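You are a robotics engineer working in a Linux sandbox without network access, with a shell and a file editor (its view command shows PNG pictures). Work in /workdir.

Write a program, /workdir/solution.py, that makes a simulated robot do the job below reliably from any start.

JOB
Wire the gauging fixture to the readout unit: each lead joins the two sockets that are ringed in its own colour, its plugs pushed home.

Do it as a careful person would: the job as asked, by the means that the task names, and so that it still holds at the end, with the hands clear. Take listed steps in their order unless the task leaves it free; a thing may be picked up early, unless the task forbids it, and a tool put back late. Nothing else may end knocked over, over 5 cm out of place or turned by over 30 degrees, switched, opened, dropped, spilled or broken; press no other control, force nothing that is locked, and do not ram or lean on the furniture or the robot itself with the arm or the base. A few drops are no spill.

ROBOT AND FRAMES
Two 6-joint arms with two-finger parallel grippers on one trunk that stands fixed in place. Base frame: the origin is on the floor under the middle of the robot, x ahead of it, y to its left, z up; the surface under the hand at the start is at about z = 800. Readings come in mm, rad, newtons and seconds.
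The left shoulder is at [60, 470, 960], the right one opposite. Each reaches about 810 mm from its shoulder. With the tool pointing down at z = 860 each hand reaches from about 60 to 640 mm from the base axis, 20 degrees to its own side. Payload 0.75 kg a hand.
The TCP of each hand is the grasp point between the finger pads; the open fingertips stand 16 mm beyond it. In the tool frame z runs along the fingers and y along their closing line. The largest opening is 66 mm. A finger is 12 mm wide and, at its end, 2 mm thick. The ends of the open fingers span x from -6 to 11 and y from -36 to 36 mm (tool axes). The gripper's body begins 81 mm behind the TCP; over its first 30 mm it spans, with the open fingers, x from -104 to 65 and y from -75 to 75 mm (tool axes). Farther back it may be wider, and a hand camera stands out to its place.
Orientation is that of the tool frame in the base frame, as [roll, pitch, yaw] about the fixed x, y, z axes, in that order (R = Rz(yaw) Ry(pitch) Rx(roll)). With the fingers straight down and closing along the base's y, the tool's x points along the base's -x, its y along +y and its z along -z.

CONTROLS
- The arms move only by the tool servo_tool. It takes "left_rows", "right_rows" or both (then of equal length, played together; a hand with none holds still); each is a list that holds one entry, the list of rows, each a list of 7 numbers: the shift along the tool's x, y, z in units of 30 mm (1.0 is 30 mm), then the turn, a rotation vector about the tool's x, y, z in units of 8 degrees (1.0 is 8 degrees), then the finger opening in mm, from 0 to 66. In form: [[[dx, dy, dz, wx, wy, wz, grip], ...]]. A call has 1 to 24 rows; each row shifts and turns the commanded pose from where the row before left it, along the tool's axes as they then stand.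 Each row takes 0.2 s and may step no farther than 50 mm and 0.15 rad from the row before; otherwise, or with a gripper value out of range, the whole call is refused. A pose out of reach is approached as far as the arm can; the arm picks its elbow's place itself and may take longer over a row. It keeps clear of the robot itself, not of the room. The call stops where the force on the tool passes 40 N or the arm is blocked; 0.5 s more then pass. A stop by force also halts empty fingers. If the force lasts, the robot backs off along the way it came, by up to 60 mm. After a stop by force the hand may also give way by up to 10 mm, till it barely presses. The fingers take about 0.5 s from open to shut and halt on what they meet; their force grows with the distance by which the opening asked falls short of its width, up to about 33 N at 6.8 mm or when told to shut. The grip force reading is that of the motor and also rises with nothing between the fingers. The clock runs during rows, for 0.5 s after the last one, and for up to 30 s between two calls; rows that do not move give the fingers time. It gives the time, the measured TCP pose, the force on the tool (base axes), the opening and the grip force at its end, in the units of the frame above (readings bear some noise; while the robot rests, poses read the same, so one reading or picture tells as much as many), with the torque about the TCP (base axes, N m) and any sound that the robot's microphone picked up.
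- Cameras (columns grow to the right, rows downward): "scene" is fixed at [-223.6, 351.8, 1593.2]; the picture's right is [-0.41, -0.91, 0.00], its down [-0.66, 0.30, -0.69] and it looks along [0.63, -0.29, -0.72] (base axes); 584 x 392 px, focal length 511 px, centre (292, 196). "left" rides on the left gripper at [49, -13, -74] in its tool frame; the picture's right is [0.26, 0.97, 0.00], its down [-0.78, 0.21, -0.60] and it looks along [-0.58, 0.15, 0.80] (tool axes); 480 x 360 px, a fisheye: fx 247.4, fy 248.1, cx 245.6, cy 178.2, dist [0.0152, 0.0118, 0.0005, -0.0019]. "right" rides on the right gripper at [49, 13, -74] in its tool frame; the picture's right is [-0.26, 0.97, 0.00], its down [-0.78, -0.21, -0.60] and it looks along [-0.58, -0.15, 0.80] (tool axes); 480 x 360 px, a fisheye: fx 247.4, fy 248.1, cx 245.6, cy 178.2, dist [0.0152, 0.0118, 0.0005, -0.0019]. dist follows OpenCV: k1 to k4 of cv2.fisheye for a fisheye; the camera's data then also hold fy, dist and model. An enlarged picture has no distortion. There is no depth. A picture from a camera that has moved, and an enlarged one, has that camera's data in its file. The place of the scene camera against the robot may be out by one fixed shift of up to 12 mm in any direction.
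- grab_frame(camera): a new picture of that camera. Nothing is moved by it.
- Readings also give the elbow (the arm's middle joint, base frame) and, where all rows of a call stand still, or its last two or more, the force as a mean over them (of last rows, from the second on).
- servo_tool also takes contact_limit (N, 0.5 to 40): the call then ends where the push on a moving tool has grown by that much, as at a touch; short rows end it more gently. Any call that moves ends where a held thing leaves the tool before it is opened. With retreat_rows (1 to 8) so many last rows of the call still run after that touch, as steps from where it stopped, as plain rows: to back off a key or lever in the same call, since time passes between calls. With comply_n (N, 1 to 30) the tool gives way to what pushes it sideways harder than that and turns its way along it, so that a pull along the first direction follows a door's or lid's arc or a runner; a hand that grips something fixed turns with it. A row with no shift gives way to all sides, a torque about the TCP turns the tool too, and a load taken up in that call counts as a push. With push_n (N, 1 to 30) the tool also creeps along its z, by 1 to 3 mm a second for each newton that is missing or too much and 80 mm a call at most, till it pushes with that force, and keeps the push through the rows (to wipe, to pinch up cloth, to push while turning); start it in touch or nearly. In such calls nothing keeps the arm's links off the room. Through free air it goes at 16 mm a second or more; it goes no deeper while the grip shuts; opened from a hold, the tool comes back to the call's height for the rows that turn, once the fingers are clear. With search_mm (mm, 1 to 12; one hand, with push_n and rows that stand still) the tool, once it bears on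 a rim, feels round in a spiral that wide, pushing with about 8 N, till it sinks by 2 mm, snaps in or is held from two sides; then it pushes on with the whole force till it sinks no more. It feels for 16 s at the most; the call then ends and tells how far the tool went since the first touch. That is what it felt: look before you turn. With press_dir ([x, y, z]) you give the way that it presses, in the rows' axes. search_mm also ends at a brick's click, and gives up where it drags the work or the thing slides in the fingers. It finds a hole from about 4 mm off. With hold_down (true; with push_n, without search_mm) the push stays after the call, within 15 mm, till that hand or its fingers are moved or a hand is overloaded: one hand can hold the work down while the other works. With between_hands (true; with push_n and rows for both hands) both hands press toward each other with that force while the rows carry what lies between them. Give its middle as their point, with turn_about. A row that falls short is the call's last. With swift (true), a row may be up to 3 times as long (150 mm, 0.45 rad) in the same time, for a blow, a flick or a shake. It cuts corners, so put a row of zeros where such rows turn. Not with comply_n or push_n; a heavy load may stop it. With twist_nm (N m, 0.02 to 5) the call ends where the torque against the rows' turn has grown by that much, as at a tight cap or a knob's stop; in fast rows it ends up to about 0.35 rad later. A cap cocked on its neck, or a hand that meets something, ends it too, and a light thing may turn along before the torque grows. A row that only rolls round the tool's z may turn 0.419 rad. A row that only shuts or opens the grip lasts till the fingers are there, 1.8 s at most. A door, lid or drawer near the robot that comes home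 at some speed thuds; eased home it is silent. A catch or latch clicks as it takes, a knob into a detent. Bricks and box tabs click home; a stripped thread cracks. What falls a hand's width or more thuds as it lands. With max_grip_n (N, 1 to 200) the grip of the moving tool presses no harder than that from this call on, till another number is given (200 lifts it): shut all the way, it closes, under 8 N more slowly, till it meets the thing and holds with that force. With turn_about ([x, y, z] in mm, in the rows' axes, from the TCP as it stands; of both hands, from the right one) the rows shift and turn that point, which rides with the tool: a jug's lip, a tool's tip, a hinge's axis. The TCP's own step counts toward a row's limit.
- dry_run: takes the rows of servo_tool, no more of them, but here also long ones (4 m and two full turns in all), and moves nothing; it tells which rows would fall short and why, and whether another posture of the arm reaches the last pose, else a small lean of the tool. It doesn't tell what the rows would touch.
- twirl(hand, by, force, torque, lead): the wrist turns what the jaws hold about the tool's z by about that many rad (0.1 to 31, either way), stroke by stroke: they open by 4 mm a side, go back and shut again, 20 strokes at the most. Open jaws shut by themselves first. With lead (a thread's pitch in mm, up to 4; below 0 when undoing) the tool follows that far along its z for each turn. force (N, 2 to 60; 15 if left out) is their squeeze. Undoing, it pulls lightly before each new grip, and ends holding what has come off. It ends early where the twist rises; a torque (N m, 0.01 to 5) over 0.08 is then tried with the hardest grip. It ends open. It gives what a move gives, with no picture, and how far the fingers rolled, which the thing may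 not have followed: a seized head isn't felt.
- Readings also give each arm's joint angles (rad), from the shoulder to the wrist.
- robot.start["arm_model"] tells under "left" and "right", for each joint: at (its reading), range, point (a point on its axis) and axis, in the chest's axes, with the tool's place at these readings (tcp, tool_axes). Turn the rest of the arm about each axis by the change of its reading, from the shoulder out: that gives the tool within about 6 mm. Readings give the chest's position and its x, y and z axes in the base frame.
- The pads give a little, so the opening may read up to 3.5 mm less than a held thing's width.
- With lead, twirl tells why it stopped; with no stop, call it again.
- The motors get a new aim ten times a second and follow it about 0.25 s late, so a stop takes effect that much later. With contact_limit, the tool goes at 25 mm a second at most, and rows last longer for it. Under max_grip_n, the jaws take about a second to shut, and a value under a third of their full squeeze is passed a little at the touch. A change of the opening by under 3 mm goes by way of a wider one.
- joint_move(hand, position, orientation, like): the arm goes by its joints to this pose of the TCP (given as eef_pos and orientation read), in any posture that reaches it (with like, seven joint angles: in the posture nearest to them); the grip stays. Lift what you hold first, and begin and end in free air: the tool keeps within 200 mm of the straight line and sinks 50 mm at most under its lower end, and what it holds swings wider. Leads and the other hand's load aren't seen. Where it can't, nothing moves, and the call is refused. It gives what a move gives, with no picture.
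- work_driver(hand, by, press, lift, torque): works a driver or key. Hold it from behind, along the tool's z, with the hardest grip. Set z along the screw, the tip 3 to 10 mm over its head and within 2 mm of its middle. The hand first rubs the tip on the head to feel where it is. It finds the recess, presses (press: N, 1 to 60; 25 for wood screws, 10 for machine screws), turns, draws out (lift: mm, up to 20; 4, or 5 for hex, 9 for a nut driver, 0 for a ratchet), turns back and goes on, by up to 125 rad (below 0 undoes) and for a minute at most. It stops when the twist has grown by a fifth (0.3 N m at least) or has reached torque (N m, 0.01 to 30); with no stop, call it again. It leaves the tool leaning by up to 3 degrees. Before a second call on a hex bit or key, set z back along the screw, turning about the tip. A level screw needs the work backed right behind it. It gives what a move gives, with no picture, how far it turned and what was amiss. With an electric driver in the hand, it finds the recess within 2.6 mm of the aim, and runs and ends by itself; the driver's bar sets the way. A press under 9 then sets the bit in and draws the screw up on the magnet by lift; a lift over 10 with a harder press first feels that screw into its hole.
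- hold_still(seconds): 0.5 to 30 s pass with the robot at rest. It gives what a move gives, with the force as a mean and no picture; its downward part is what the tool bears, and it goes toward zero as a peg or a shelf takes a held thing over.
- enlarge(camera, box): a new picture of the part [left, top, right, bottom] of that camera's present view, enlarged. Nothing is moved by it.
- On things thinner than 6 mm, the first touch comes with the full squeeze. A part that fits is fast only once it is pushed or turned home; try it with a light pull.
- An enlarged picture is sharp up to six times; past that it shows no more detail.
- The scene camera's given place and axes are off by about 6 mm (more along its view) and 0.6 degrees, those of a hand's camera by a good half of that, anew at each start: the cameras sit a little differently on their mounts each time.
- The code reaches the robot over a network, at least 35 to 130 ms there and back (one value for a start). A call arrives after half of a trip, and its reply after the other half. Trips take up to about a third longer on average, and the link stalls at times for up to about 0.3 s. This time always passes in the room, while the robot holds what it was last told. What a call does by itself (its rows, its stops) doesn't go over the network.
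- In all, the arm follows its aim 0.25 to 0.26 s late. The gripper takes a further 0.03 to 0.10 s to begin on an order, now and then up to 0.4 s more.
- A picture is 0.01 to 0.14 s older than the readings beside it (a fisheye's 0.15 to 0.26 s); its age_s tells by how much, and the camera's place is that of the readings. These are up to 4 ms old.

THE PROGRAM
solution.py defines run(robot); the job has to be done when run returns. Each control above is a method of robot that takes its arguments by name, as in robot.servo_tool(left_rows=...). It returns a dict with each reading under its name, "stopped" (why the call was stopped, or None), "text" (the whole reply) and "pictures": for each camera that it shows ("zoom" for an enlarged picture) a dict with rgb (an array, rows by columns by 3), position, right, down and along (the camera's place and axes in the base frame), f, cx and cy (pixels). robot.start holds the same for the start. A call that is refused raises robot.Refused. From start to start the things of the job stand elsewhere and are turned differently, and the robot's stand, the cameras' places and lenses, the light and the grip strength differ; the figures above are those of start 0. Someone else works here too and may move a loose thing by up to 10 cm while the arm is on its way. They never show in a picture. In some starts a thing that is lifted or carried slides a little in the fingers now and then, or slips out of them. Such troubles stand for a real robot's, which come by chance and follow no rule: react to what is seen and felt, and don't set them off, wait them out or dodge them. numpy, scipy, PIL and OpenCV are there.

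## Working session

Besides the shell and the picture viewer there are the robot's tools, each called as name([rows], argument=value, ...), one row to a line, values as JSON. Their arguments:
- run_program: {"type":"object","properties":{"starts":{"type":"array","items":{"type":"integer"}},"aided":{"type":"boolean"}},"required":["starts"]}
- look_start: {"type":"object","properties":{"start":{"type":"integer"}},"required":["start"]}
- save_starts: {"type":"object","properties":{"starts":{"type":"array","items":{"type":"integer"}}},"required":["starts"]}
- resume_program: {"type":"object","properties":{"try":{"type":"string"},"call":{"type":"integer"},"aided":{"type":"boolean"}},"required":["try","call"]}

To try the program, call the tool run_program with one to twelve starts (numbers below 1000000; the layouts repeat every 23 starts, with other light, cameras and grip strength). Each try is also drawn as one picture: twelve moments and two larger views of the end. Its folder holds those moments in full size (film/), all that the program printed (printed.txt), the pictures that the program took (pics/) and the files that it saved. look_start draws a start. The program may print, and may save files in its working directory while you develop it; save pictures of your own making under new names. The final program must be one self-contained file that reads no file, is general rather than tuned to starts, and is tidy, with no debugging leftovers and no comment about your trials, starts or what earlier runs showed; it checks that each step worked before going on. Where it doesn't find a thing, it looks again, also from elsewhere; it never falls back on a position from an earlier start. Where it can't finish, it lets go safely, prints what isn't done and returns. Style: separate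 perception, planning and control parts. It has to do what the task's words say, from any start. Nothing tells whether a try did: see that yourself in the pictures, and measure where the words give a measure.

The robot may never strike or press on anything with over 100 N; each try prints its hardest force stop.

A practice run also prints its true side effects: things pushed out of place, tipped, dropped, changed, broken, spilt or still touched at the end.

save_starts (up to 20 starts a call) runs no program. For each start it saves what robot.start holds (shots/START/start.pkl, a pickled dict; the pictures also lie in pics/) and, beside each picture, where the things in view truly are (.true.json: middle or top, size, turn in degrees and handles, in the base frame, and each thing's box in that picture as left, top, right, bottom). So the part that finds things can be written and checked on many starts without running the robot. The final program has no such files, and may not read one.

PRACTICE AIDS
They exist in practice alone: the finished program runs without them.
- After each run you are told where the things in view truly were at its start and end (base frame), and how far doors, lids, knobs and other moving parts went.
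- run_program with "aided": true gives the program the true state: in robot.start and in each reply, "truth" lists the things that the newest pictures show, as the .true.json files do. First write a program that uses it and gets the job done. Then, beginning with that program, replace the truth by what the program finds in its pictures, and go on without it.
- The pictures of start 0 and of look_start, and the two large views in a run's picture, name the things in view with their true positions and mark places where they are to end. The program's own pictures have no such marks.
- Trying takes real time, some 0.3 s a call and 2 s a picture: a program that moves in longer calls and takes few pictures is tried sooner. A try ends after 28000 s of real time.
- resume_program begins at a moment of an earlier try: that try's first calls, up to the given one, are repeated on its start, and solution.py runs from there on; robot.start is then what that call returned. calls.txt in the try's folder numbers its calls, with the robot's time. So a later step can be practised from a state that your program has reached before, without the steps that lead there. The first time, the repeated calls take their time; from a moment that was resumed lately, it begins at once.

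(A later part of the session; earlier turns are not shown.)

```bash
cd /workdir; ls -la . src dev runs view | head -120; cat src/10_geometry.py
```

```text
.:
total 40
drwxr-xr-x  9 agent agent 4096 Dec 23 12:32 .
drwxr-xr-x 22 root  root  4096 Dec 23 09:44 ..
drwxr-xr-x  3 agent agent 4096 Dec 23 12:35 dev
drwxr-xr-x  2 agent agent 4096 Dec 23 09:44 pics
drwxr-xr-x  8 agent agent 4096 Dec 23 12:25 runs
drwxr-xr-x 25 agent agent 4096 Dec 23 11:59 shots
-rw-r--r--  1 agent agent 2050 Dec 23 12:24 solution.py
drwxr-xr-x  2 agent agent 4096 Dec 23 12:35 src
drwxr-xr-x  3 agent agent 4096 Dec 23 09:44 start0
drwxr-xr-x  2 agent agent 4096 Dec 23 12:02 view

dev:
total 88
drwxr-xr-x 3 agent agent  4096 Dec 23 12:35 .
drwxr-xr-x 9 agent agent  4096 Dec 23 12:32 ..
drwxr-xr-x 2 agent agent  4096 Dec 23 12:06 __pycache__
-rw-r--r-- 1 agent agent  3292 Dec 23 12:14 ba0.py
-rw-r--r-- 1 agent agent  4403 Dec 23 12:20 ba1.py
-rw-r--r-- 1 agent agent  2494 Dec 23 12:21 ba2.py
-rw-r--r-- 1 agent agent   287 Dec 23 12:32 build.py
-rw-r--r-- 1 agent agent  2216 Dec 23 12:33 cal1.py
-rw-r--r-- 1 agent agent  1827 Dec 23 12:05 kin0.py
-rw-r--r-- 1 agent agent 31688 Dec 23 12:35 lib.py
-rw-r--r-- 1 agent agent   941 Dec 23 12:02 m.py
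-rw-r--r-- 1 agent agent   570 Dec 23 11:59 mont.py
-rw-r--r-- 1 agent agent   772 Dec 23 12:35 pl1.py
-rw-r--r-- 1 agent agent  1172 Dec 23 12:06 rec.py

runs:
total 32
drwxr-xr-x 8 agent agent 4096 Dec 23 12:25 .
drwxr-xr-x 9 agent agent 4096 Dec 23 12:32 ..
drwxr-xr-x 3 agent agent 4096 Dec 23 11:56 002_start1
drwxr-xr-x 4 agent agent 4096 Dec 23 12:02 004_start0
drwxr-xr-x 4 agent agent 4096 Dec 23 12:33 005_start0
drwxr-xr-x 4 agent agent 4096 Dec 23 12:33 005_start23
drwxr-xr-x 4 agent agent 4096 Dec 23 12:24 006_start0
drwxr-xr-x 4 agent agent 4096 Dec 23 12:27 007_start0

src:
total 52
drwxr-xr-x 2 agent agent 4096 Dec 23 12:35 .
drwxr-xr-x 9 agent agent 4096 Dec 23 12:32 ..
-rw-r--r-- 1 agent agent 5913 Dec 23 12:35 10_geometry.py
-rw-r--r-- 1 agent agent 4700 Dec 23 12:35 20_picture.py
-rw-r--r-- 1 agent agent 7060 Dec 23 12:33 22_sockets.py
-rw-r--r-- 1 agent agent 9659 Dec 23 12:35 24_plugs.py
-rw-r--r-- 1 agent agent 4356 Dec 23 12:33 30_calibration.py

view:
total 15700
drwxr-xr-x 2 agent agent    4096 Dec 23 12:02 .
drwxr-xr-x 9 agent agent    4096 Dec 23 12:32 ..
-rw-r--r-- 1 agent agent  800796 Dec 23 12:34 a.png
-rw-r--r-- 1 agent agent 1869564 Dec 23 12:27 b.png
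-rw-r--r-- 1 agent agent 3529722 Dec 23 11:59 m0.png
-rw-r--r-- 1 agent agent 3467813 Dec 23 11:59 m1.png
-rw-r--r-- 1 agent agent 3457650 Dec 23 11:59 m2.png
-rw-r--r-- 1 agent agent 2928929 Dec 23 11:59 m3.png
"""Wires the gauging fixture to the readout unit with the four coloured leads.

The hand cameras find the ringed sockets, and the same sightings calibrate the arms. Then each
plug is found, picked up with its pin in view of the camera, measured in the fingers, lined up
with the socket of its colour, pushed home and checked.

Parts: geometry, perception, calibration, planning, control and the job. Units: mm, rad, N.
"""
import itertools
from dataclasses import dataclass, field

import cv2
import numpy as np
from scipy.optimize import least_squares, linear_sum_assignment
from scipy.spatial.transform import Rotation

# ======================================================================================
# Geometry
# ======================================================================================

HANDS = ("left", "right")
COLOURS = ("red", "yellow", "green", "blue")
UP = np.array([0.0, 0.0, 1.0])
TABLE_Z = 800.0

# A plug along its axis, measured from the face that meets the socket; the pin points to plus.
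PLUG_RADIUS = 6.5
PIN_LENGTH = 9.0
COLLAR_END, BAND_END, BARREL_END, BOOT_END = -2.0, -9.0, -26.0, -37.0
LEAD_LENGTH = 450.0

# The corners of a finger's tapering end, in the tool frame, with y counted from its pad.
FINGER_END = np.array([[7.5, 0, 15.7], [-2.5, 0, 15.7], [7.5, 1.7, 15.7], [-2.5, 1.7, 15.7],
                       [14.7, 3.5, -20], [-15.2, 3.5, -20], [14.7, 17.7, -20], [-15.2, 17.7, -20]])

RING_RADIUS, SOCKET_PITCH = 14.0, 40.0
SOCKET_HEIGHT = {"fixture": 67.0, "readout": 29.5}


def unit(v):
    v = np.asarray(v, float)
    return v / (np.linalg.norm(v, axis=-1, keepdims=True) + 1e-12)


def norm(v):
    return np.linalg.norm(v, axis=-1)


def rot(vector):
    return cv2.Rodrigues(np.asarray(vector, float))[0]


def rotvec(matrix):
    return Rotation.from_matrix(matrix).as_rotvec()


def frame(rotation, position):
    pose = np.eye(4)
    pose[:3, :3], pose[:3, 3] = rotation, position
    return pose


def inverse(pose):
    return frame(pose[:3, :3].T, -pose[:3, :3].T @ pose[:3, 3])


def apply(pose, points):
    return np.asarray(points, float) @ pose[:3, :3].T + pose[:3, 3]


def shifted(pose, shift):
    return frame(pose[:3, :3], pose[:3, 3] + shift)


def level(heading):
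    """The horizontal unit vector(s) of a heading."""
    heading = np.asarray(heading, float)
    return np.stack([np.cos(heading), np.sin(heading), 0 * heading], -1)


def angle_between(a, b):
    return float(np.arccos(np.clip(unit(a) @ unit(b), -1, 1)))


def wrap(angle):
    return (angle + np.pi) % (2 * np.pi) - np.pi


def grid(*axes):
    """All combinations of the given values, one to a row."""
    return np.stack(np.meshgrid(*axes, indexing="ij"), -1).reshape(-1, len(axes))


class Chain:
    """Kinematics of one arm, in terms of its six moving joints."""

    JOINTS = [0, 1, 3, 4, 5, 6]
    WEIGHT = np.array([1, 1, 1, 200, 200, 200.0])

    def __init__(self, start, hand):
        model = start["arm_model"][hand]
        chest = frame(np.array(start["chest axes"]).T, start["chest position"])
        self.home = np.array(model["at"])[self.JOINTS]
        self.points = apply(chest, np.array(model["point"])[self.JOINTS])
        self.axes = unit(np.array(model["axis"])[self.JOINTS] @ chest[:3, :3].T)
        tool_axes = Rotation.from_matrix(np.array(model["tool_axes"]).T).as_matrix()
        self.tool = chest @ frame(tool_axes, model["tcp"])
        self.shoulder = self.points[1]

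    def links(self, q):
        """The tool's pose, the joints' axes and a point on each."""
        turn, shift, axes, points = np.eye(3), np.zeros(3), [], []
        for axis, point, angle in zip(self.axes, self.points, q - self.home):
            axes.append(turn @ axis)
            points.append(turn @ point + shift)
            turn = turn @ rot(axis * angle)
            shift = points[-1] - turn @ point
        return frame(turn, shift) @ self.tool, np.array(axes), np.array(points)

    def pose(self, q):
        return self.links(q)[0]

    def jacobian(self, q):
        pose, axes, points = self.links(q)
        return pose, np.vstack([np.cross(axes, pose[:3, 3] - points).T, axes.T])

    def solve(self, goal, q):
        """Joint angles near q that give the goal pose, and how far they miss it."""
        q, miss = np.array(q, float), np.inf
        for _ in range(40):
            pose, jacobian = self.jacobian(q)
            turn = rotvec(goal[:3, :3] @ pose[:3, :3].T)
            error = np.r_[goal[:3, 3] - pose[:3, 3], turn] * self.WEIGHT
            miss = norm(error)
            if miss < 0.005:
                break
            jacobian = jacobian * self.WEIGHT[:, None]
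            damping = min(miss, 30.0) * 5 * np.eye(6)
            step = np.linalg.solve(jacobian.T @ jacobian + damping, jacobian.T @ error)
            q += step * min(1.0, 0.5 / np.abs(step).max())
        return q, miss


@dataclass
class Device:
    """The fixture (sockets on top) or the readout (sockets in front): a row of four sockets."""

    kind: str
    middle: np.ndarray
    yaw: float
    colours: tuple = ()

    @property
    def row(self):
        return level(self.yaw + np.pi / 2)

    @property
    def inward(self):
        """The way that a plug goes in."""
        return -UP if self.kind == "fixture" else level(self.yaw)

    @property
    def sockets(self):
        return self.middle + np.outer((np.arange(4) - 1.5) * SOCKET_PITCH, self.row)

    def socket(self, colour):
        return self.sockets[self.colours.index(colour)]


@dataclass
class Plug:
    """A plug by the middle of its front face and the way that its pin points."""

    colour: str
    face: np.ndarray
    axis: np.ndarray
    score: float = 0.0

    def at(self, along):
        return self.face + np.multiply.outer(along, self.axis)

    def moved(self, pose):
        return Plug(self.colour, apply(pose, self.face), pose[:3, :3] @ self.axis, self.score)
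```

```bash
cd /workdir; cat src/20_picture.py src/22_sockets.py
```

```text
# ======================================================================================
# Perception
# ======================================================================================

HUES = {"red": 3.0, "yellow": 50.0, "green": 132.0, "blue": 215.0}
PLUG_CONTRAST = {"red": 0.3, "yellow": 0.15, "green": 0.12, "blue": 0.2}


def stated_pose(shot):
    """The camera's pose as the robot states it."""
    axes = np.array([shot["right"], shot["down"], shot["along"]]).T
    return frame(Rotation.from_matrix(axes).as_matrix(), shot["position"])


class Picture:
    """One picture with its lens and the best known pose of its camera."""

    def __init__(self, shot, pose, hand=None, joints=None):
        self.image = cv2.GaussianBlur(np.asarray(shot["rgb"], np.float32), (0, 0), 0.7)
        self.size = np.array(self.image.shape[1::-1])
        self.focal = np.array([shot["f"], shot.get("fy", shot["f"])], float)
        self.centre = np.array([shot["cx"], shot["cy"]], float) - 0.5
        self.dist = np.array(shot["dist"]) if shot.get("model") == "fisheye" else None
        self.pose, self.hand, self.joints = pose, hand, joints
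        self.brightness = self.image.max(-1)
        red, green, blue = np.moveaxis(self.image, -1, 0)
        self.chroma = {"red": red - green, "yellow": np.minimum(red, green) - blue,
                       "green": green - (red + blue) / 2, "blue": blue - green}

    def tint(self, colour):
        """How strongly each pixel has the colour, in light and shade alike."""
        return self.chroma[colour] / (self.brightness + 40)

    @property
    def eye(self):
        return self.pose[:3, 3]

    def _bend(self, angle):
        return np.polyval(np.r_[self.dist[::-1], 1.0], angle * angle)

    def project(self, points):
        """Pixels of points; those behind the camera land far outside of the picture."""
        local = (points - self.eye) @ self.pose[:3, :3]
        if self.dist is None:
            flat = local[..., :2] / np.maximum(local[..., 2:], 1e-3)
        else:
            radius = np.hypot(local[..., 0], local[..., 1]) + 1e-9
            angle = np.arctan2(radius, local[..., 2])
            stretch = np.where(angle < 1.15, angle * self._bend(angle), 50.0)
            flat = local[..., :2] * (stretch / radius)[..., None]
        return self.centre + self.focal * flat

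    def rays(self, pixels):
        """Unit vectors through pixels, in the camera's axes."""
        flat = (pixels - self.centre) / self.focal
        if self.dist is not None:
            radius = norm(flat)[..., None] + 1e-12
            angle = radius
            for _ in range(8):
                angle = radius / self._bend(angle)
            flat = flat * np.tan(np.minimum(angle, 1.5)) / radius
        return unit(np.concatenate([flat, np.ones_like(flat[..., :1])], -1))

    def on_plane(self, pixels, height):
        rays = self.rays(pixels) @ self.pose[:3, :3].T
        return self.eye + rays * ((height - self.eye[2]) / np.minimum(rays[..., 2:], -1e-3))

    def inside(self, pixels, margin=0):
        return np.all((pixels >= margin) & (pixels <= self.size - 1 - margin), -1)

    def read(self, pixels, image=None):
        """The picture's values (or those of an image made from it) at pixels; 0 outside."""
        image = self.image if image is None else image
        flat = np.clip(pixels, -9, 9999).reshape(-1, 2).astype(np.float32)
        padded = np.pad(flat, ((0, -len(flat) % 1024), (0, 0))).reshape(-1, 1024, 2)
        values = cv2.remap(image, padded, None, cv2.INTER_LINEAR)
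        return values.reshape(-1, *image.shape[2:])[:len(flat)].reshape(
            pixels.shape[:-1] + image.shape[2:])

    def sample(self, points, image=None):
        return self.read(self.project(points), image)


def hue_and_saturation(rgb):
    hsv = cv2.cvtColor(np.asarray(rgb, np.float32).reshape(-1, 1, 3), cv2.COLOR_RGB2HSV)
    hsv = hsv.reshape(np.shape(rgb))
    return hsv[..., 0], hsv[..., 1]


def hue_gap(hue, colour):
    return np.abs((hue - HUES[colour] + 180) % 360 - 180)


def peaks(score, least, window):
    """Indices of the local maxima of a map, the highest first."""
    score = score.astype(np.float32)
    top = (score >= cv2.dilate(score, np.ones((window, window)))) & (score > least)
    return np.argwhere(top)[np.argsort(-score[top])]


def peak_offset(values, index):
    """The sub-sample place of the maximum at `index` in each row of values."""
    rows, index = np.arange(len(values)), np.clip(index, 1, values.shape[1] - 2)
    before, at, after = (values[rows, index + k] for k in (-1, 0, 1))
    return index + np.clip(0.5 * (after - before) / np.maximum(2 * at - before - after, 1e-6), -1, 1)


# ---------------------------------------------------------------- sockets

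def face_directions(device, count):
    """Unit vectors all round, in the face that holds the device's sockets."""
    turn = np.arange(count) * 2 * np.pi / count
    across = np.cross(device.inward, device.row)
    return np.outer(np.cos(turn), device.row) + np.outer(np.sin(turn), across)


def ring_likeness(picture, device, centres):
    """How much each place looks like a dark hole in an even ring, and that ring's colour."""
    around = face_directions(device, 10)
    ring = picture.sample(centres[..., None, :] + 9.5 * around)
    outer = picture.sample(centres[..., None, :] + 16.5 * around)
    colour = np.median(ring, -2)
    spread = np.median(norm(ring - colour[..., None, :]), -1)
    contrast = np.percentile(norm(outer - ring), 30, -1)
    bright = colour.max(-1)
    dark = 1 - picture.sample(centres).max(-1) / (bright + 1)
    likeness = np.clip(dark / 0.35, 0, 1) * contrast / (contrast + 2 * spread + 15)
    return likeness * (bright > 60), colour


def name_colours(samples):
    """Gives the four colours to four rings; also tells the worst misfit in degrees of hue."""
    hue, saturation = hue_and_saturation(samples)
    cost = np.array([hue_gap(hue, c) for c in COLOURS]).T * np.minimum(saturation / 0.2, 1)[:, None]
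    rows, columns = linear_sum_assignment(cost ** 2)
    if np.sort(saturation)[1] < 0.1:
        return None, np.inf
    return tuple(COLOURS[c] for c in columns), cost[rows, columns].max()


def looks_like_its_kind(picture, device):
    """The readout has a dark display beside its rings, where the fixture is plain."""
    beside = 26 * UP if device.kind == "readout" else 23 * level(device.yaw)
    between = (device.sockets[1:] + device.sockets[:-1]) / 2
    strip = np.median(picture.sample(np.r_[device.sockets, between] + beside).max(-1))
    dark = strip < 0.6 * np.median(picture.sample(between).max(-1))
    return dark == (device.kind == "readout")


def find_device(picture, kind, table_z):
    """Searches a picture for a row of four differently ringed sockets at the device's height."""
    height = table_z + SOCKET_HEIGHT[kind]
    xs, ys = np.arange(280, 700, 2.0), picture.eye[1] + np.arange(-330, 330, 2.0)
    places = grid(xs, ys, [height]).reshape(len(xs), len(ys), 3)
    likeness, colour = ring_likeness(picture, Device(kind, places[0, 0], 0.0), places)
    found = tuple(peaks(likeness, 0.15, 7)[:40].T)
    places, likeness, colour = places[found], likeness[found], colour[found]
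    best, best_score = None, 1.0
    for first, last in itertools.permutations(range(len(places)), 2):
        span = places[last] - places[first]
        if abs(norm(span) / (3 * SOCKET_PITCH) - 1) > 0.2 or unit(span)[1] < 0.7:
            continue
        gaps = norm(np.linspace(places[first], places[last], 4)[:, None] - places)
        row = gaps.argmin(1)
        if gaps.min(1).max() > 6 or likeness[row].sum() < best_score:
            continue
        colours, misfit = name_colours(colour[row])
        device = Device(kind, places[row].mean(0), np.arctan2(-span[0], span[1]), colours)
        if misfit < 35 and looks_like_its_kind(picture, device):
            best, best_score = device, likeness[row].sum()
    return best


def track_row(picture, device, reach):
    """The device, shifted within its face and scaled about the camera to fit its rings."""
    across = np.cross(device.inward, device.row)
    steps = np.arange(-reach, reach + 1, 1.5)
    trials = grid(steps, steps, np.arange(-2, 3) * reach / 400, np.arange(-2, 3) * reach / 600)
    along = (np.arange(4) - 1.5) * SOCKET_PITCH
    centres = (device.middle
               + (trials[:, :1] + (1 + trials[:, 2:3]) * along)[..., None] * device.row
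               + (trials[:, 1:2] + trials[:, 3:] * along)[..., None] * across)
    steps = np.arange(-reach - 12, reach + 12.1, 1.0), np.arange(-reach - 75, reach + 75.1, 1.0)
    plane = grid(*steps).reshape(len(steps[0]), -1, 2)
    likeness, _ = ring_likeness(picture, device, device.middle + plane @ [across, device.row])
    cells = (centres - device.middle) @ np.array([device.row, across]).T - plane[0, 0, ::-1]
    scores = picture.read(cells, likeness.astype(np.float32))
    best = scores.sum(1).argmax()
    return centres[best], scores[best]


def measure_ring(picture, device, centre, colour, reach=3.0):
    """Fits a circle to the rim of the ring near `centre`: its middle and its covariance."""
    around = face_directions(device, 60)
    step = 0.25
    radii = np.arange(RING_RADIUS - reach - 2.5, RING_RADIUS + reach + 2.6, step)
    pixels = picture.project(centre + radii[:, None] * around[:, None])
    profile = picture.read(pixels)
    slope = norm(profile[:, 4:] - profile[:, :-4])
    radii = radii[2:-2]
    hue, saturation = hue_and_saturation(profile[:, np.maximum(np.arange(len(radii)) - 4, 0)])
    pale = (saturation < 0.15) & (profile[:, :-4].max(-1) > 170)
    slope *= ((hue_gap(hue, colour) < 35) | pale) & picture.inside(pixels, 3).all(1)[:, None]
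    flat = around @ np.array([around[0], around[15]]).T

    shifts = grid(*[np.arange(-reach, reach + 0.1, 0.5)] * 2)
    index = np.rint((RING_RADIUS + shifts @ flat.T - radii[0]) / step).astype(int)
    votes = np.minimum(slope, 30)[np.arange(60), np.clip(index, 0, len(radii) - 1)]
    shift = shifts[votes.sum(1).argmax()]

    near = np.abs(radii - (RING_RADIUS + flat @ shift)[:, None]) < 1.3
    index = (slope * near).argmax(1)
    edges = (radii[0] + step * peak_offset(slope, index))[:, None] * flat
    clear = slope[np.arange(60), index] > 8
    fit, weight = np.r_[shift, RING_RADIUS], clear * 1.0
    for _ in range(6):
        offsets = edges - fit[:2]
        misfit = norm(offsets) - fit[2]
        weight = clear / (1 + (misfit / 0.3) ** 2) ** 2
        design = np.c_[unit(offsets), np.ones(60)]
        normal = design.T @ (design * weight[:, None]) + np.diag([0.01, 0.01, 3.0])
        fit += np.linalg.solve(normal, design.T @ (weight * misfit) + [0, 0, 3 * (RING_RADIUS - fit[2])])
    if weight.sum() < 20 or abs(fit[2] - RING_RADIUS) > 0.8:
        return None
    spread = np.sqrt(np.linalg.eigvalsh(np.linalg.inv(normal)[:2, :2])[-1])
    return centre + fit[0] * around[0] + fit[1] * around[15], spread


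def sight_rings(picture, device, reach):
    """The rings that a picture shows: each one's number, ray from the camera and weight."""
    if (device.middle - picture.eye) @ device.inward < 0.12 * norm(device.middle - picture.eye):
        return []
    centres, scores = device.sockets, np.ones(4)
    if reach > 3:
        centres, scores = track_row(picture, device, reach)
        if np.sort(scores)[-2] < 0.2:
            return []
    sightings = []
    for number, (centre, colour) in enumerate(zip(centres, device.colours)):
        ring = measure_ring(picture, device, centre, colour)
        if ring is not None:
            ray = unit(ring[0] - picture.eye) @ picture.pose[:3, :3]
            sightings.append((number, ray, min(1.0, 0.25 / ring[1])))
    return sightings
```

```bash
cd /workdir; cat src/24_plugs.py src/30_calibration.py; cat dev/build.py dev/rec.py dev/m.py dev/cal1.py
```

```text
# ---------------------------------------------------------------- plugs

def plug_points(eye, face, axis, along, radius, turn):
    """Points on plugs; `turn` runs round each plug from the side that faces the eye."""
    face, axis = face[..., None, :], axis[..., None, :]
    side = unit(np.cross(axis, eye - face))
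    near = np.cross(side, axis)
    out = np.cos(turn)[:, None] * near + np.sin(turn)[:, None] * side
    return face + along[:, None] * axis + radius[:, None] * out


def plug_likeness(picture, colour, face, axis):
    """Scores plug poses: a coloured barrel between a metal band and a black boot."""
    def look(image, along, radius, degrees):
        pattern = grid(along, [radius], np.radians(degrees)).T
        return picture.sample(plug_points(picture.eye, face, axis, *pattern), image)

    tint = picture.tint(colour)
    barrel = np.sort(look(tint, [-11.5, -17, -22.5], PLUG_RADIUS, [-42, 0, 42]), -1)
    flanks = look(tint, [-12, -17, -22], PLUG_RADIUS + 3, [-90, 90])
    band = look(tint, [-7, -4.5], PLUG_RADIUS, [-25, 0, 25])
    inner = (barrel[..., :3].mean(-1) + barrel.mean(-1)) / 2
    outer = np.maximum(np.sort(flanks, -1)[..., :4].mean(-1), band.mean(-1))
    contrast = (inner - (outer + flanks.mean(-1) * 0.3) / 1.3) / PLUG_CONTRAST[colour]
    lit = look(picture.brightness, [-12, -22], PLUG_RADIUS, [-20, 20]).mean(-1)
    boot = np.sort(look(picture.brightness, [-29.5, -32, -34.5], 3.2, [-25, 25]), -1)[..., :4]
    dark = np.clip((1 - boot.mean(-1) / (lit + 1)) / 0.55, 0, 1.2)
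    return np.tanh(np.maximum(contrast, 0) * 0.8) * dark


def plug_outline(eye, plug, ahead):
    """Pairs of points: on the borders of a plug's coloured parts, and 1 mm into those parts.

    `ahead` is how far the eye lies ahead of the plug's face, which decides what borders show.
    """
    def far_side_unless(near, degrees):
        return degrees if near else [180 - d for d in degrees]

    rim = np.degrees(np.arccos(PLUG_RADIUS / norm(np.cross(eye - plug.face, plug.axis))))
    arc, corners = [-54, -36, -18, 0, 18, 36, 54], [-62, -48, 48, 62]
    marks = [(s, PLUG_RADIUS, d, 0, -1) for s in np.arange(-23.5, -10, 1.9) for d in (-rim, rim)]
    marks += [(BAND_END, PLUG_RADIUS, d, -1, 0) for d in arc]
    marks += [(COLLAR_END, PLUG_RADIUS, d, 1, 0) for d in arc]
    marks += [(-0.1, PLUG_RADIUS - 0.3, d, -1, 0) for d in far_side_unless(ahead < 0, corners)]
    if ahead > BARREL_END:
        marks += [(BARREL_END + 0.1, PLUG_RADIUS - 1, d, 1, 0) for d in arc]
    along, radius, degrees, step_along, step_out = np.array(marks).T
    place = (eye, plug.face, plug.axis)
    return (plug_points(*place, along, radius, np.radians(degrees)),
            plug_points(*place, along + step_along, radius + step_out, np.radians(degrees)))


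def outline_edges(picture, plug, ahead, reach):
    """The colour edges near a plug's outline: pixels, inward normals, pixels per mm, validity."""
    edge, inner = (picture.project(points) for points in plug_outline(picture.eye, plug, ahead))
    normals = unit(inner - edge)
    scale = picture.focal[0] / norm(plug.face - picture.eye)
    span = max(reach * scale, 1.5) + 1.5
    steps = np.linspace(-span, span, 2 * int(2 * span) + 1)
    profile = picture.read(edge[:, None] + steps[:, None] * normals[:, None], picture.chroma[plug.colour])
    rise = profile[:, 4:] - profile[:, :-4]
    index = (rise * (1 - 0.4 * (steps[2:-2] / span) ** 2)).argmax(1)
    offset = steps[2] + peak_offset(rise, index) * (steps[1] - steps[0])
    valid = (rise.max(1) > 6) & (index > 0) & (index < rise.shape[1] - 1) & picture.inside(edge, span)
    return edge + offset[:, None] * normals, normals, scale, valid


def fit_plug(picture, start, expected, up, spreads):
    """Fits a plug's outline to a picture, beginning at `start`.

    `spreads` tell how far it may be from `expected`: along its axis, sideways and toward `up`
    (mm), and turned sideways and upward (rad). The score is the share of edges that fit.
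    """
    side = unit(np.cross(up, expected.axis))
    basis = np.array([expected.axis, side, np.cross(expected.axis, side)])
    middle, spreads = BARREL_END / 2, np.array(spreads, float)

    def plug_of(values):
        axis = unit(expected.axis + np.tan(values[3:]) @ basis[1:])
        return Plug(start.colour, expected.at(middle) + values[:3] @ basis - middle * axis, axis)

    def misfits(values, edges, normals):
        outline = plug_outline(picture.eye, plug_of(values), ahead)[0]
        return ((picture.project(outline) - edges) * normals).sum(1)

    turned = basis @ start.axis
    values = np.r_[basis @ (start.at(middle) - expected.at(middle)), np.arctan2(turned[1:], turned[0])]
    ahead = (picture.eye - start.face) @ start.axis
    for reach in (2.5, 1.6, 1.0, 0.7):
        edges, normals, scale, valid = outline_edges(picture, plug_of(values), ahead, reach)
        noise = 0.3 + 0.15 * scale
        for _ in range(3):
            base = misfits(values, edges, normals)
            slopes = np.array([(misfits(values + step, edges, normals) - base) * 1e3
                               for step in np.eye(5) * 1e-3]).T
            weights = valid / (1 + (base / (0.3 + 0.3 * reach * scale)) ** 2) ** 2 / noise ** 2
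            normal = slopes.T @ (slopes * weights[:, None]) + np.diag(spreads ** -2)
            values = values - np.linalg.solve(normal, slopes.T @ (weights * base) + values / spreads ** 2)
    plug = plug_of(values)
    plug.score = float(np.mean(valid & (np.abs(misfits(values, edges, normals)) < 0.5 + 0.35 * scale)))
    return plug


def find_lying_plugs(picture, table_z, colours=COLOURS):
    """The plugs that a picture shows lying on the table."""
    height = table_z + PLUG_RADIUS
    xs, ys = (picture.eye[k] + np.arange(-330, 330, 1.5) for k in (0, 1))
    places = grid(xs, ys, [height]).reshape(len(xs), len(ys), 3)
    pixels = picture.project(places)
    seen = picture.inside(pixels, 2) & (norm(places - picture.eye) < 1.8 * (picture.eye[2] - height))
    trials = grid(*[np.arange(-4, 4.1, 2)] * 2, np.radians(np.arange(0, 360, 10)))
    small, large = (cv2.getStructuringElement(cv2.MORPH_ELLIPSE, (n, n)) for n in (5, 15))
    plugs = []
    for colour in colours:
        tint = picture.read(pixels, picture.tint(colour))
        blobs = cv2.erode(tint, small) - cv2.morphologyEx(tint, cv2.MORPH_OPEN, large)
        for row, column in peaks(cv2.blur(blobs * seen, (3, 3)), 0.25 * PLUG_CONTRAST[colour], 9)[:14]:
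            axes = level(trials[:, 2])
            faces = places[row, column] + trials * [1, 1, 0] + 17.5 * axes
            likeness = plug_likeness(picture, colour, faces, axes)
            if likeness.max() < 0.3:
                continue
            guess = Plug(colour, faces[likeness.argmax()], axes[likeness.argmax()])
            plug = fit_plug(picture, guess, guess, UP, [5, 5, 0.4, 0.3, 0.02])
            hue = hue_and_saturation(picture.sample(plug.at(np.array([-13.0, -22]))).mean(0))[0]
            plug.score *= min(1.0, float(plug_likeness(picture, colour, plug.face, plug.axis)) / 0.6)
            if plug.score > 0.4 and hue_gap(hue, colour) < 30:
                plugs.append(plug)
    plugs.sort(key=lambda plug: -plug.score)
    return [plug for k, plug in enumerate(plugs)
            if all(norm(plug.at(-17) - other.at(-17)) > 10 for other in plugs[:k])]


# ---------------------------------------------------------------- fingers

def finger_corners(width, side):
    return (FINGER_END + [0, width / 2, 0]) * [1, side, 1]


def sight_fingers(picture, width):
    """Finds the fingers' outline in a picture whose pose is given in the tool frame.

    Gives points on the fingers and, for each, the normal of the plane of sight that holds it.
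    """
    points, ahead, outward = [], [], []
    for side in (-1, 1):
        corners = finger_corners(width, side)
        pixels = picture.project(corners)
        hull = cv2.convexHull(pixels.astype(np.float32), returnPoints=False)[:, 0]
        for a, b in zip(hull, np.roll(hull, -1)):
            line = corners[b] - corners[a]
            if min(a, b) < 4 and norm(line) > 5:
                normal = unit(pixels[b] - pixels[a]) @ [[0, -1], [1, 0]]
                for share in np.linspace(0.08, 0.92, 14):
                    if (corners[a] + share * line)[2] > -8:
                        points.append(corners[a] + share * line)
                        ahead.append(points[-1] + unit(line))
                        outward.append(normal * np.sign(normal @ (pixels[a] - pixels.mean(0))))
    points, ahead, outward = np.array(points), np.array(ahead), np.array(outward)
    light = np.log(picture.image[..., 1] + 20)

    shift = np.zeros(3)
    for step, count in ((1.5, 8), (0.5, 3)):
        steps = np.arange(-count, count + 1) * step
        shifts = shift + grid(steps, steps, steps * 1.4) @ picture.pose[:3, :3].T
        pixels = picture.project(points + shifts[:, None])
        gap = outward * step * 5
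        rise = picture.read(pixels + gap, light) - picture.read(pixels - gap, light)
        shift = shifts[(np.clip(rise, -0.5, 0.6) * picture.inside(pixels, 9)).sum(1).argmax()]

    pixels, steps = picture.project(points + shift), np.arange(-6, 6.1, 0.5)
    profile = picture.read(pixels[:, None] + steps[:, None] * outward[:, None])[..., 1]
    rise = profile[:, 4:] - profile[:, :-4]
    found = (rise.max(1) > 15) & picture.inside(pixels, 8)
    edges = pixels + (steps[2] + 0.5 * peak_offset(rise, rise.argmax(1)))[:, None] * outward
    along = edges + picture.project(ahead + shift) - pixels
    return points[found], unit(np.cross(picture.rays(edges), picture.rays(along)))[found]


# ======================================================================================
# Calibration
# ======================================================================================

class Calibration:
    """Joint offsets, camera mounts, table height and the devices' places, fitted to sightings.

    A sighting is a ray from a hand camera to the middle of a ring or to a finger's edge.
    """

    ARM_SPREAD = np.r_[np.radians([1, 1, 1, 3, 3, 3]), [5.0] * 3, np.radians([0.4] * 3)]
    DEVICE_SPREAD = np.array([60.0, 60.0, 1.0, 0.2])
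    TABLE_SPREAD = 3.0

    def __init__(self, start):
        self.chains = {hand: Chain(start, hand) for hand in HANDS}
        self.stated_mounts = {
            hand: inverse(read_pose(start, hand)) @ stated_pose(start["pictures"][hand])
            for hand in HANDS}
        self.values = {"left": np.zeros(12), "right": np.zeros(12), "table": np.zeros(1)}
        self.spreads = {"left": self.ARM_SPREAD, "right": self.ARM_SPREAD,
                        "table": np.array([self.TABLE_SPREAD])}
        self.first_seen, self.ring_sightings, self.finger_sightings = {}, [], {}

    @property
    def table_z(self):
        return TABLE_Z + self.values["table"][0]

    def offsets(self, hand):
        return self.values[hand][:6]

    def mount(self, hand):
        values = self.values[hand]
        return self.stated_mounts[hand] @ frame(rot(values[9:]), values[6:9])

    def tool_pose(self, hand, joints):
        return self.chains[hand].pose(joints + self.offsets(hand))

    def camera_pose(self, hand, joints):
        return self.tool_pose(hand, joints) @ self.mount(hand)

    def device(self, kind):
        first, values = self.first_seen[kind], self.values[kind]
        middle = first.middle + values[:3]
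        middle[2] = self.table_z + SOCKET_HEIGHT[kind] + values[2]
        return Device(kind, middle, first.yaw + values[3], first.colours)

    def add_device(self, device):
        self.first_seen[device.kind] = device
        self.values[device.kind], self.spreads[device.kind] = np.zeros(4), self.DEVICE_SPREAD

    def add_rings(self, picture, kind, sightings):
        numbers, rays, weights = map(np.array, zip(*sightings))
        self.ring_sightings.append((picture.hand, picture.joints, kind, numbers, rays, weights))

    def _misfits(self):
        """All misfits, in units of their expected size."""
        misfits = []
        sockets = {kind: self.device(kind).sockets for kind in self.first_seen}
        for hand, joints, kind, numbers, rays, weights in self.ring_sightings:
            local = apply(inverse(self.camera_pose(hand, joints)), sockets[kind][numbers])
            expected = 0.25 / norm(local) + 0.001
            misfits.append(((unit(local) - rays) * (weights / expected)[:, None]).ravel())
        for hand, (points, normals) in self.finger_sightings.items():
            local = apply(inverse(self.mount(hand)), points)
            misfits.append((local * normals).sum(1) / 0.3)
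        return np.concatenate(misfits)

    def fit(self):
        """Refits all values and updates nothing else; returns the typical misfit."""
        names = list(self.values)
        spreads = np.concatenate([self.spreads[name] for name in names])
        cuts = np.cumsum([len(self.values[name]) for name in names])[:-1]

        def misfits(scaled):
            self.values = dict(zip(names, np.split(scaled * spreads, cuts)))
            return self._misfits()

        scaled = np.concatenate([self.values[name] for name in names]) / spreads
        for scale in (30.0, 6.0, 2.0):
            base = misfits(scaled)
            slopes = np.array([(misfits(scaled + 1e-3 * step) - base) / 1e-3
                               for step in np.eye(len(scaled))]).T
            step = np.zeros(len(scaled))
            for _ in range(6):
                weights = 1 / (1 + ((base + slopes @ step) / scale) ** 2) if step.any() else 1.0
                weighted = slopes.T * weights
                step = np.linalg.solve(weighted @ slopes + np.eye(len(scaled)), -weighted @ base - scaled)
            scaled = scaled + step
        return float(np.sqrt(np.mean(np.minimum(misfits(scaled) ** 2, 25))))


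def read_pose(reply, hand):
    turn = Rotation.from_euler("xyz", reply[hand + "_orientation"]).as_matrix()
    return frame(turn, reply[hand + "_eef_pos"])


import glob,sys
src=''.join(open(f).read() for f in sorted(glob.glob('/workdir/src/[0-9]*.py')))
open('/workdir/dev/lib.py','w').write(src)
if len(sys.argv)>1:
    open('/workdir/solution.py','w').write(src.rstrip()+'\n' if sys.argv[1]=='final' else src+'\n\n'+open(sys.argv[1]).read())
import pickle, cv2, numpy as np, time
class Rec:
    """records every reply (pictures as jpg-free png) for offline work"""
    def __init__(s,robot):
        s._r=robot; s.start=robot.start; s.Refused=robot.Refused; s._f=open('log.pkl','wb'); s._n=0
        s._dump('start',{},robot.start)
    def _dump(s,name,kw,r):
        d=dict(r)
        if d.get('pictures'):
            d['pictures']={c:{**p,'rgb':cv2.imencode('.png',np.ascontiguousarray(p['rgb']))[1]} for c,p in d['pictures'].items()}
        pickle.dump((s._n,name,kw,d),s._f); s._f.flush(); s._n+=1
    def note(s,tag,data):
        pickle.dump((s._n-1,'note',{'tag':tag},data),s._f); s._f.flush()
    def __getattr__(s,name):
        f=getattr(s._r,name)
        def g(**kw):
            r=f(**kw); s._dump(name,kw,r); return r
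        return g
def read(path,decode=True):
    out=[]
    with open(path,'rb') as f:
        while True:
            try: e=pickle.load(f)
            except (EOFError,pickle.UnpicklingError): break
            if decode and e[1]!='note':
                for p in (e[3].get('pictures') or {}).values(): p['rgb']=cv2.imdecode(p['rgb'],1)
            out.append(e)
    return out
"""montage: m.py out cols files..."""
import sys, cv2, numpy as np, os
def montage(ims, cols, out=None, labels=None, scale=1.0):
    h=max(i.shape[0] for i in ims); w=max(i.shape[1] for i in ims)
    rows=(len(ims)+cols-1)//cols
    M=np.zeros((rows*h,cols*w,3),np.uint8)
    for k,i in enumerate(ims):
        i=i.copy()
        if i.ndim==2: i=cv2.cvtColor(i,cv2.COLOR_GRAY2BGR)
        if labels: 
            cv2.putText(i,str(labels[k]),(4,16),0,0.5,(0,0,0),3); cv2.putText(i,str(labels[k]),(4,16),0,0.5,(0,255,255),1)
        M[k//cols*h:k//cols*h+i.shape[0],k%cols*w:k%cols*w+i.shape[1]]=i
    if scale!=1: M=cv2.resize(M,None,fx=scale,fy=scale,interpolation=cv2.INTER_AREA if scale<1 else cv2.INTER_CUBIC)
    if out: cv2.imwrite(out,M)
    return M
if __name__=='__main__':
    fs=sys.argv[3:]
    montage([cv2.imread(f) for f in fs],int(sys.argv[2]),sys.argv[1],[os.path.basename(f)[:-4] for f in fs],float(os.environ.get('S',1)))
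import sys; sys.path.insert(0,'/workdir/dev')
from lib import *; from rec import read; from m import montage; import time, pickle
np.set_printoptions(precision=2,suppress=True,linewidth=200)
def pictures(L,cal):
    out=[];r=L[0][3]
    for n,name,kw,d in L[1:]:
        if name in('grab_frame','enlarge'):
            h=kw['camera']; p=list(d['pictures'].values())[0]
            if h=='scene': P=Picture(p,stated_pose(p))
            else:
                q=cal.chains[h].solve(stated_pose(p)@inverse(cal.stated_mounts[h]),np.array(r[h+'_joint angles'])[Chain.JOINTS])[0]
                P=Picture(p,cal.camera_pose(h,q),h,q); P.width=r[h+'_width']
            P.n=n;P.truth=d.get('truth');P.rgb=p['rgb'];P.shot=p;out.append(P)
        elif 'left_eef_pos' in d: r=d
    return out
if __name__=='__main__':
    L=read(sys.argv[1]+'/log.pkl'); cal=Calibration(L[0][3]); Ps=pictures(L,cal)
    cal.add_device(Device('fixture',np.array([434,252,866.]),0.,('blue','green','yellow','red')))
    cal.add_device(Device('readout',np.array([395,-17,829.]),0.,('green','red','blue','yellow')))
    cal.spreads['fixture']=cal.spreads['readout']=np.array([60,60,5,0.2])
    for reach in (16,6,3):
        cal.ring_sightings=[]; t=time.time()
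        for P in Ps:
            P.pose=cal.camera_pose(P.hand,P.joints)
            for k in('fixture','readout'):
                d=cal.device(k)
                if norm(d.middle-P.eye)>330: continue
                s=sight_rings(P,d,reach)
                if len(s)>=2: cal.add_rings(P,k,s)
        t1=time.time(); m=cal.fit()
        print(reach,len(cal.ring_sightings),sum(len(s[3]) for s in cal.ring_sightings),m,round(t1-t,1),round(time.time()-t1,1))
    for h in HANDS: v=cal.values[h]; print(h,np.degrees(v[:6]),v[6:9],np.degrees(v[9:]),cal.mount(h)[:3,3])
    print(cal.table_z,cal.device('fixture'),cal.device('readout'))
    E=[]
    for hand,joints,kind,numbers,rays,weights in cal.ring_sightings:
        local=apply(inverse(cal.camera_pose(hand,joints)),cal.device(kind).sockets[numbers]); E+=list(((unit(local)-rays)*247)[weights>0.8])
    E=np.array(E);print(E.mean(0),E.std(0),np.percentile(norm(E),[50,90,99]))
    pickle.dump(cal,open(sys.argv[1]+'/cal.pkl','wb'))
```

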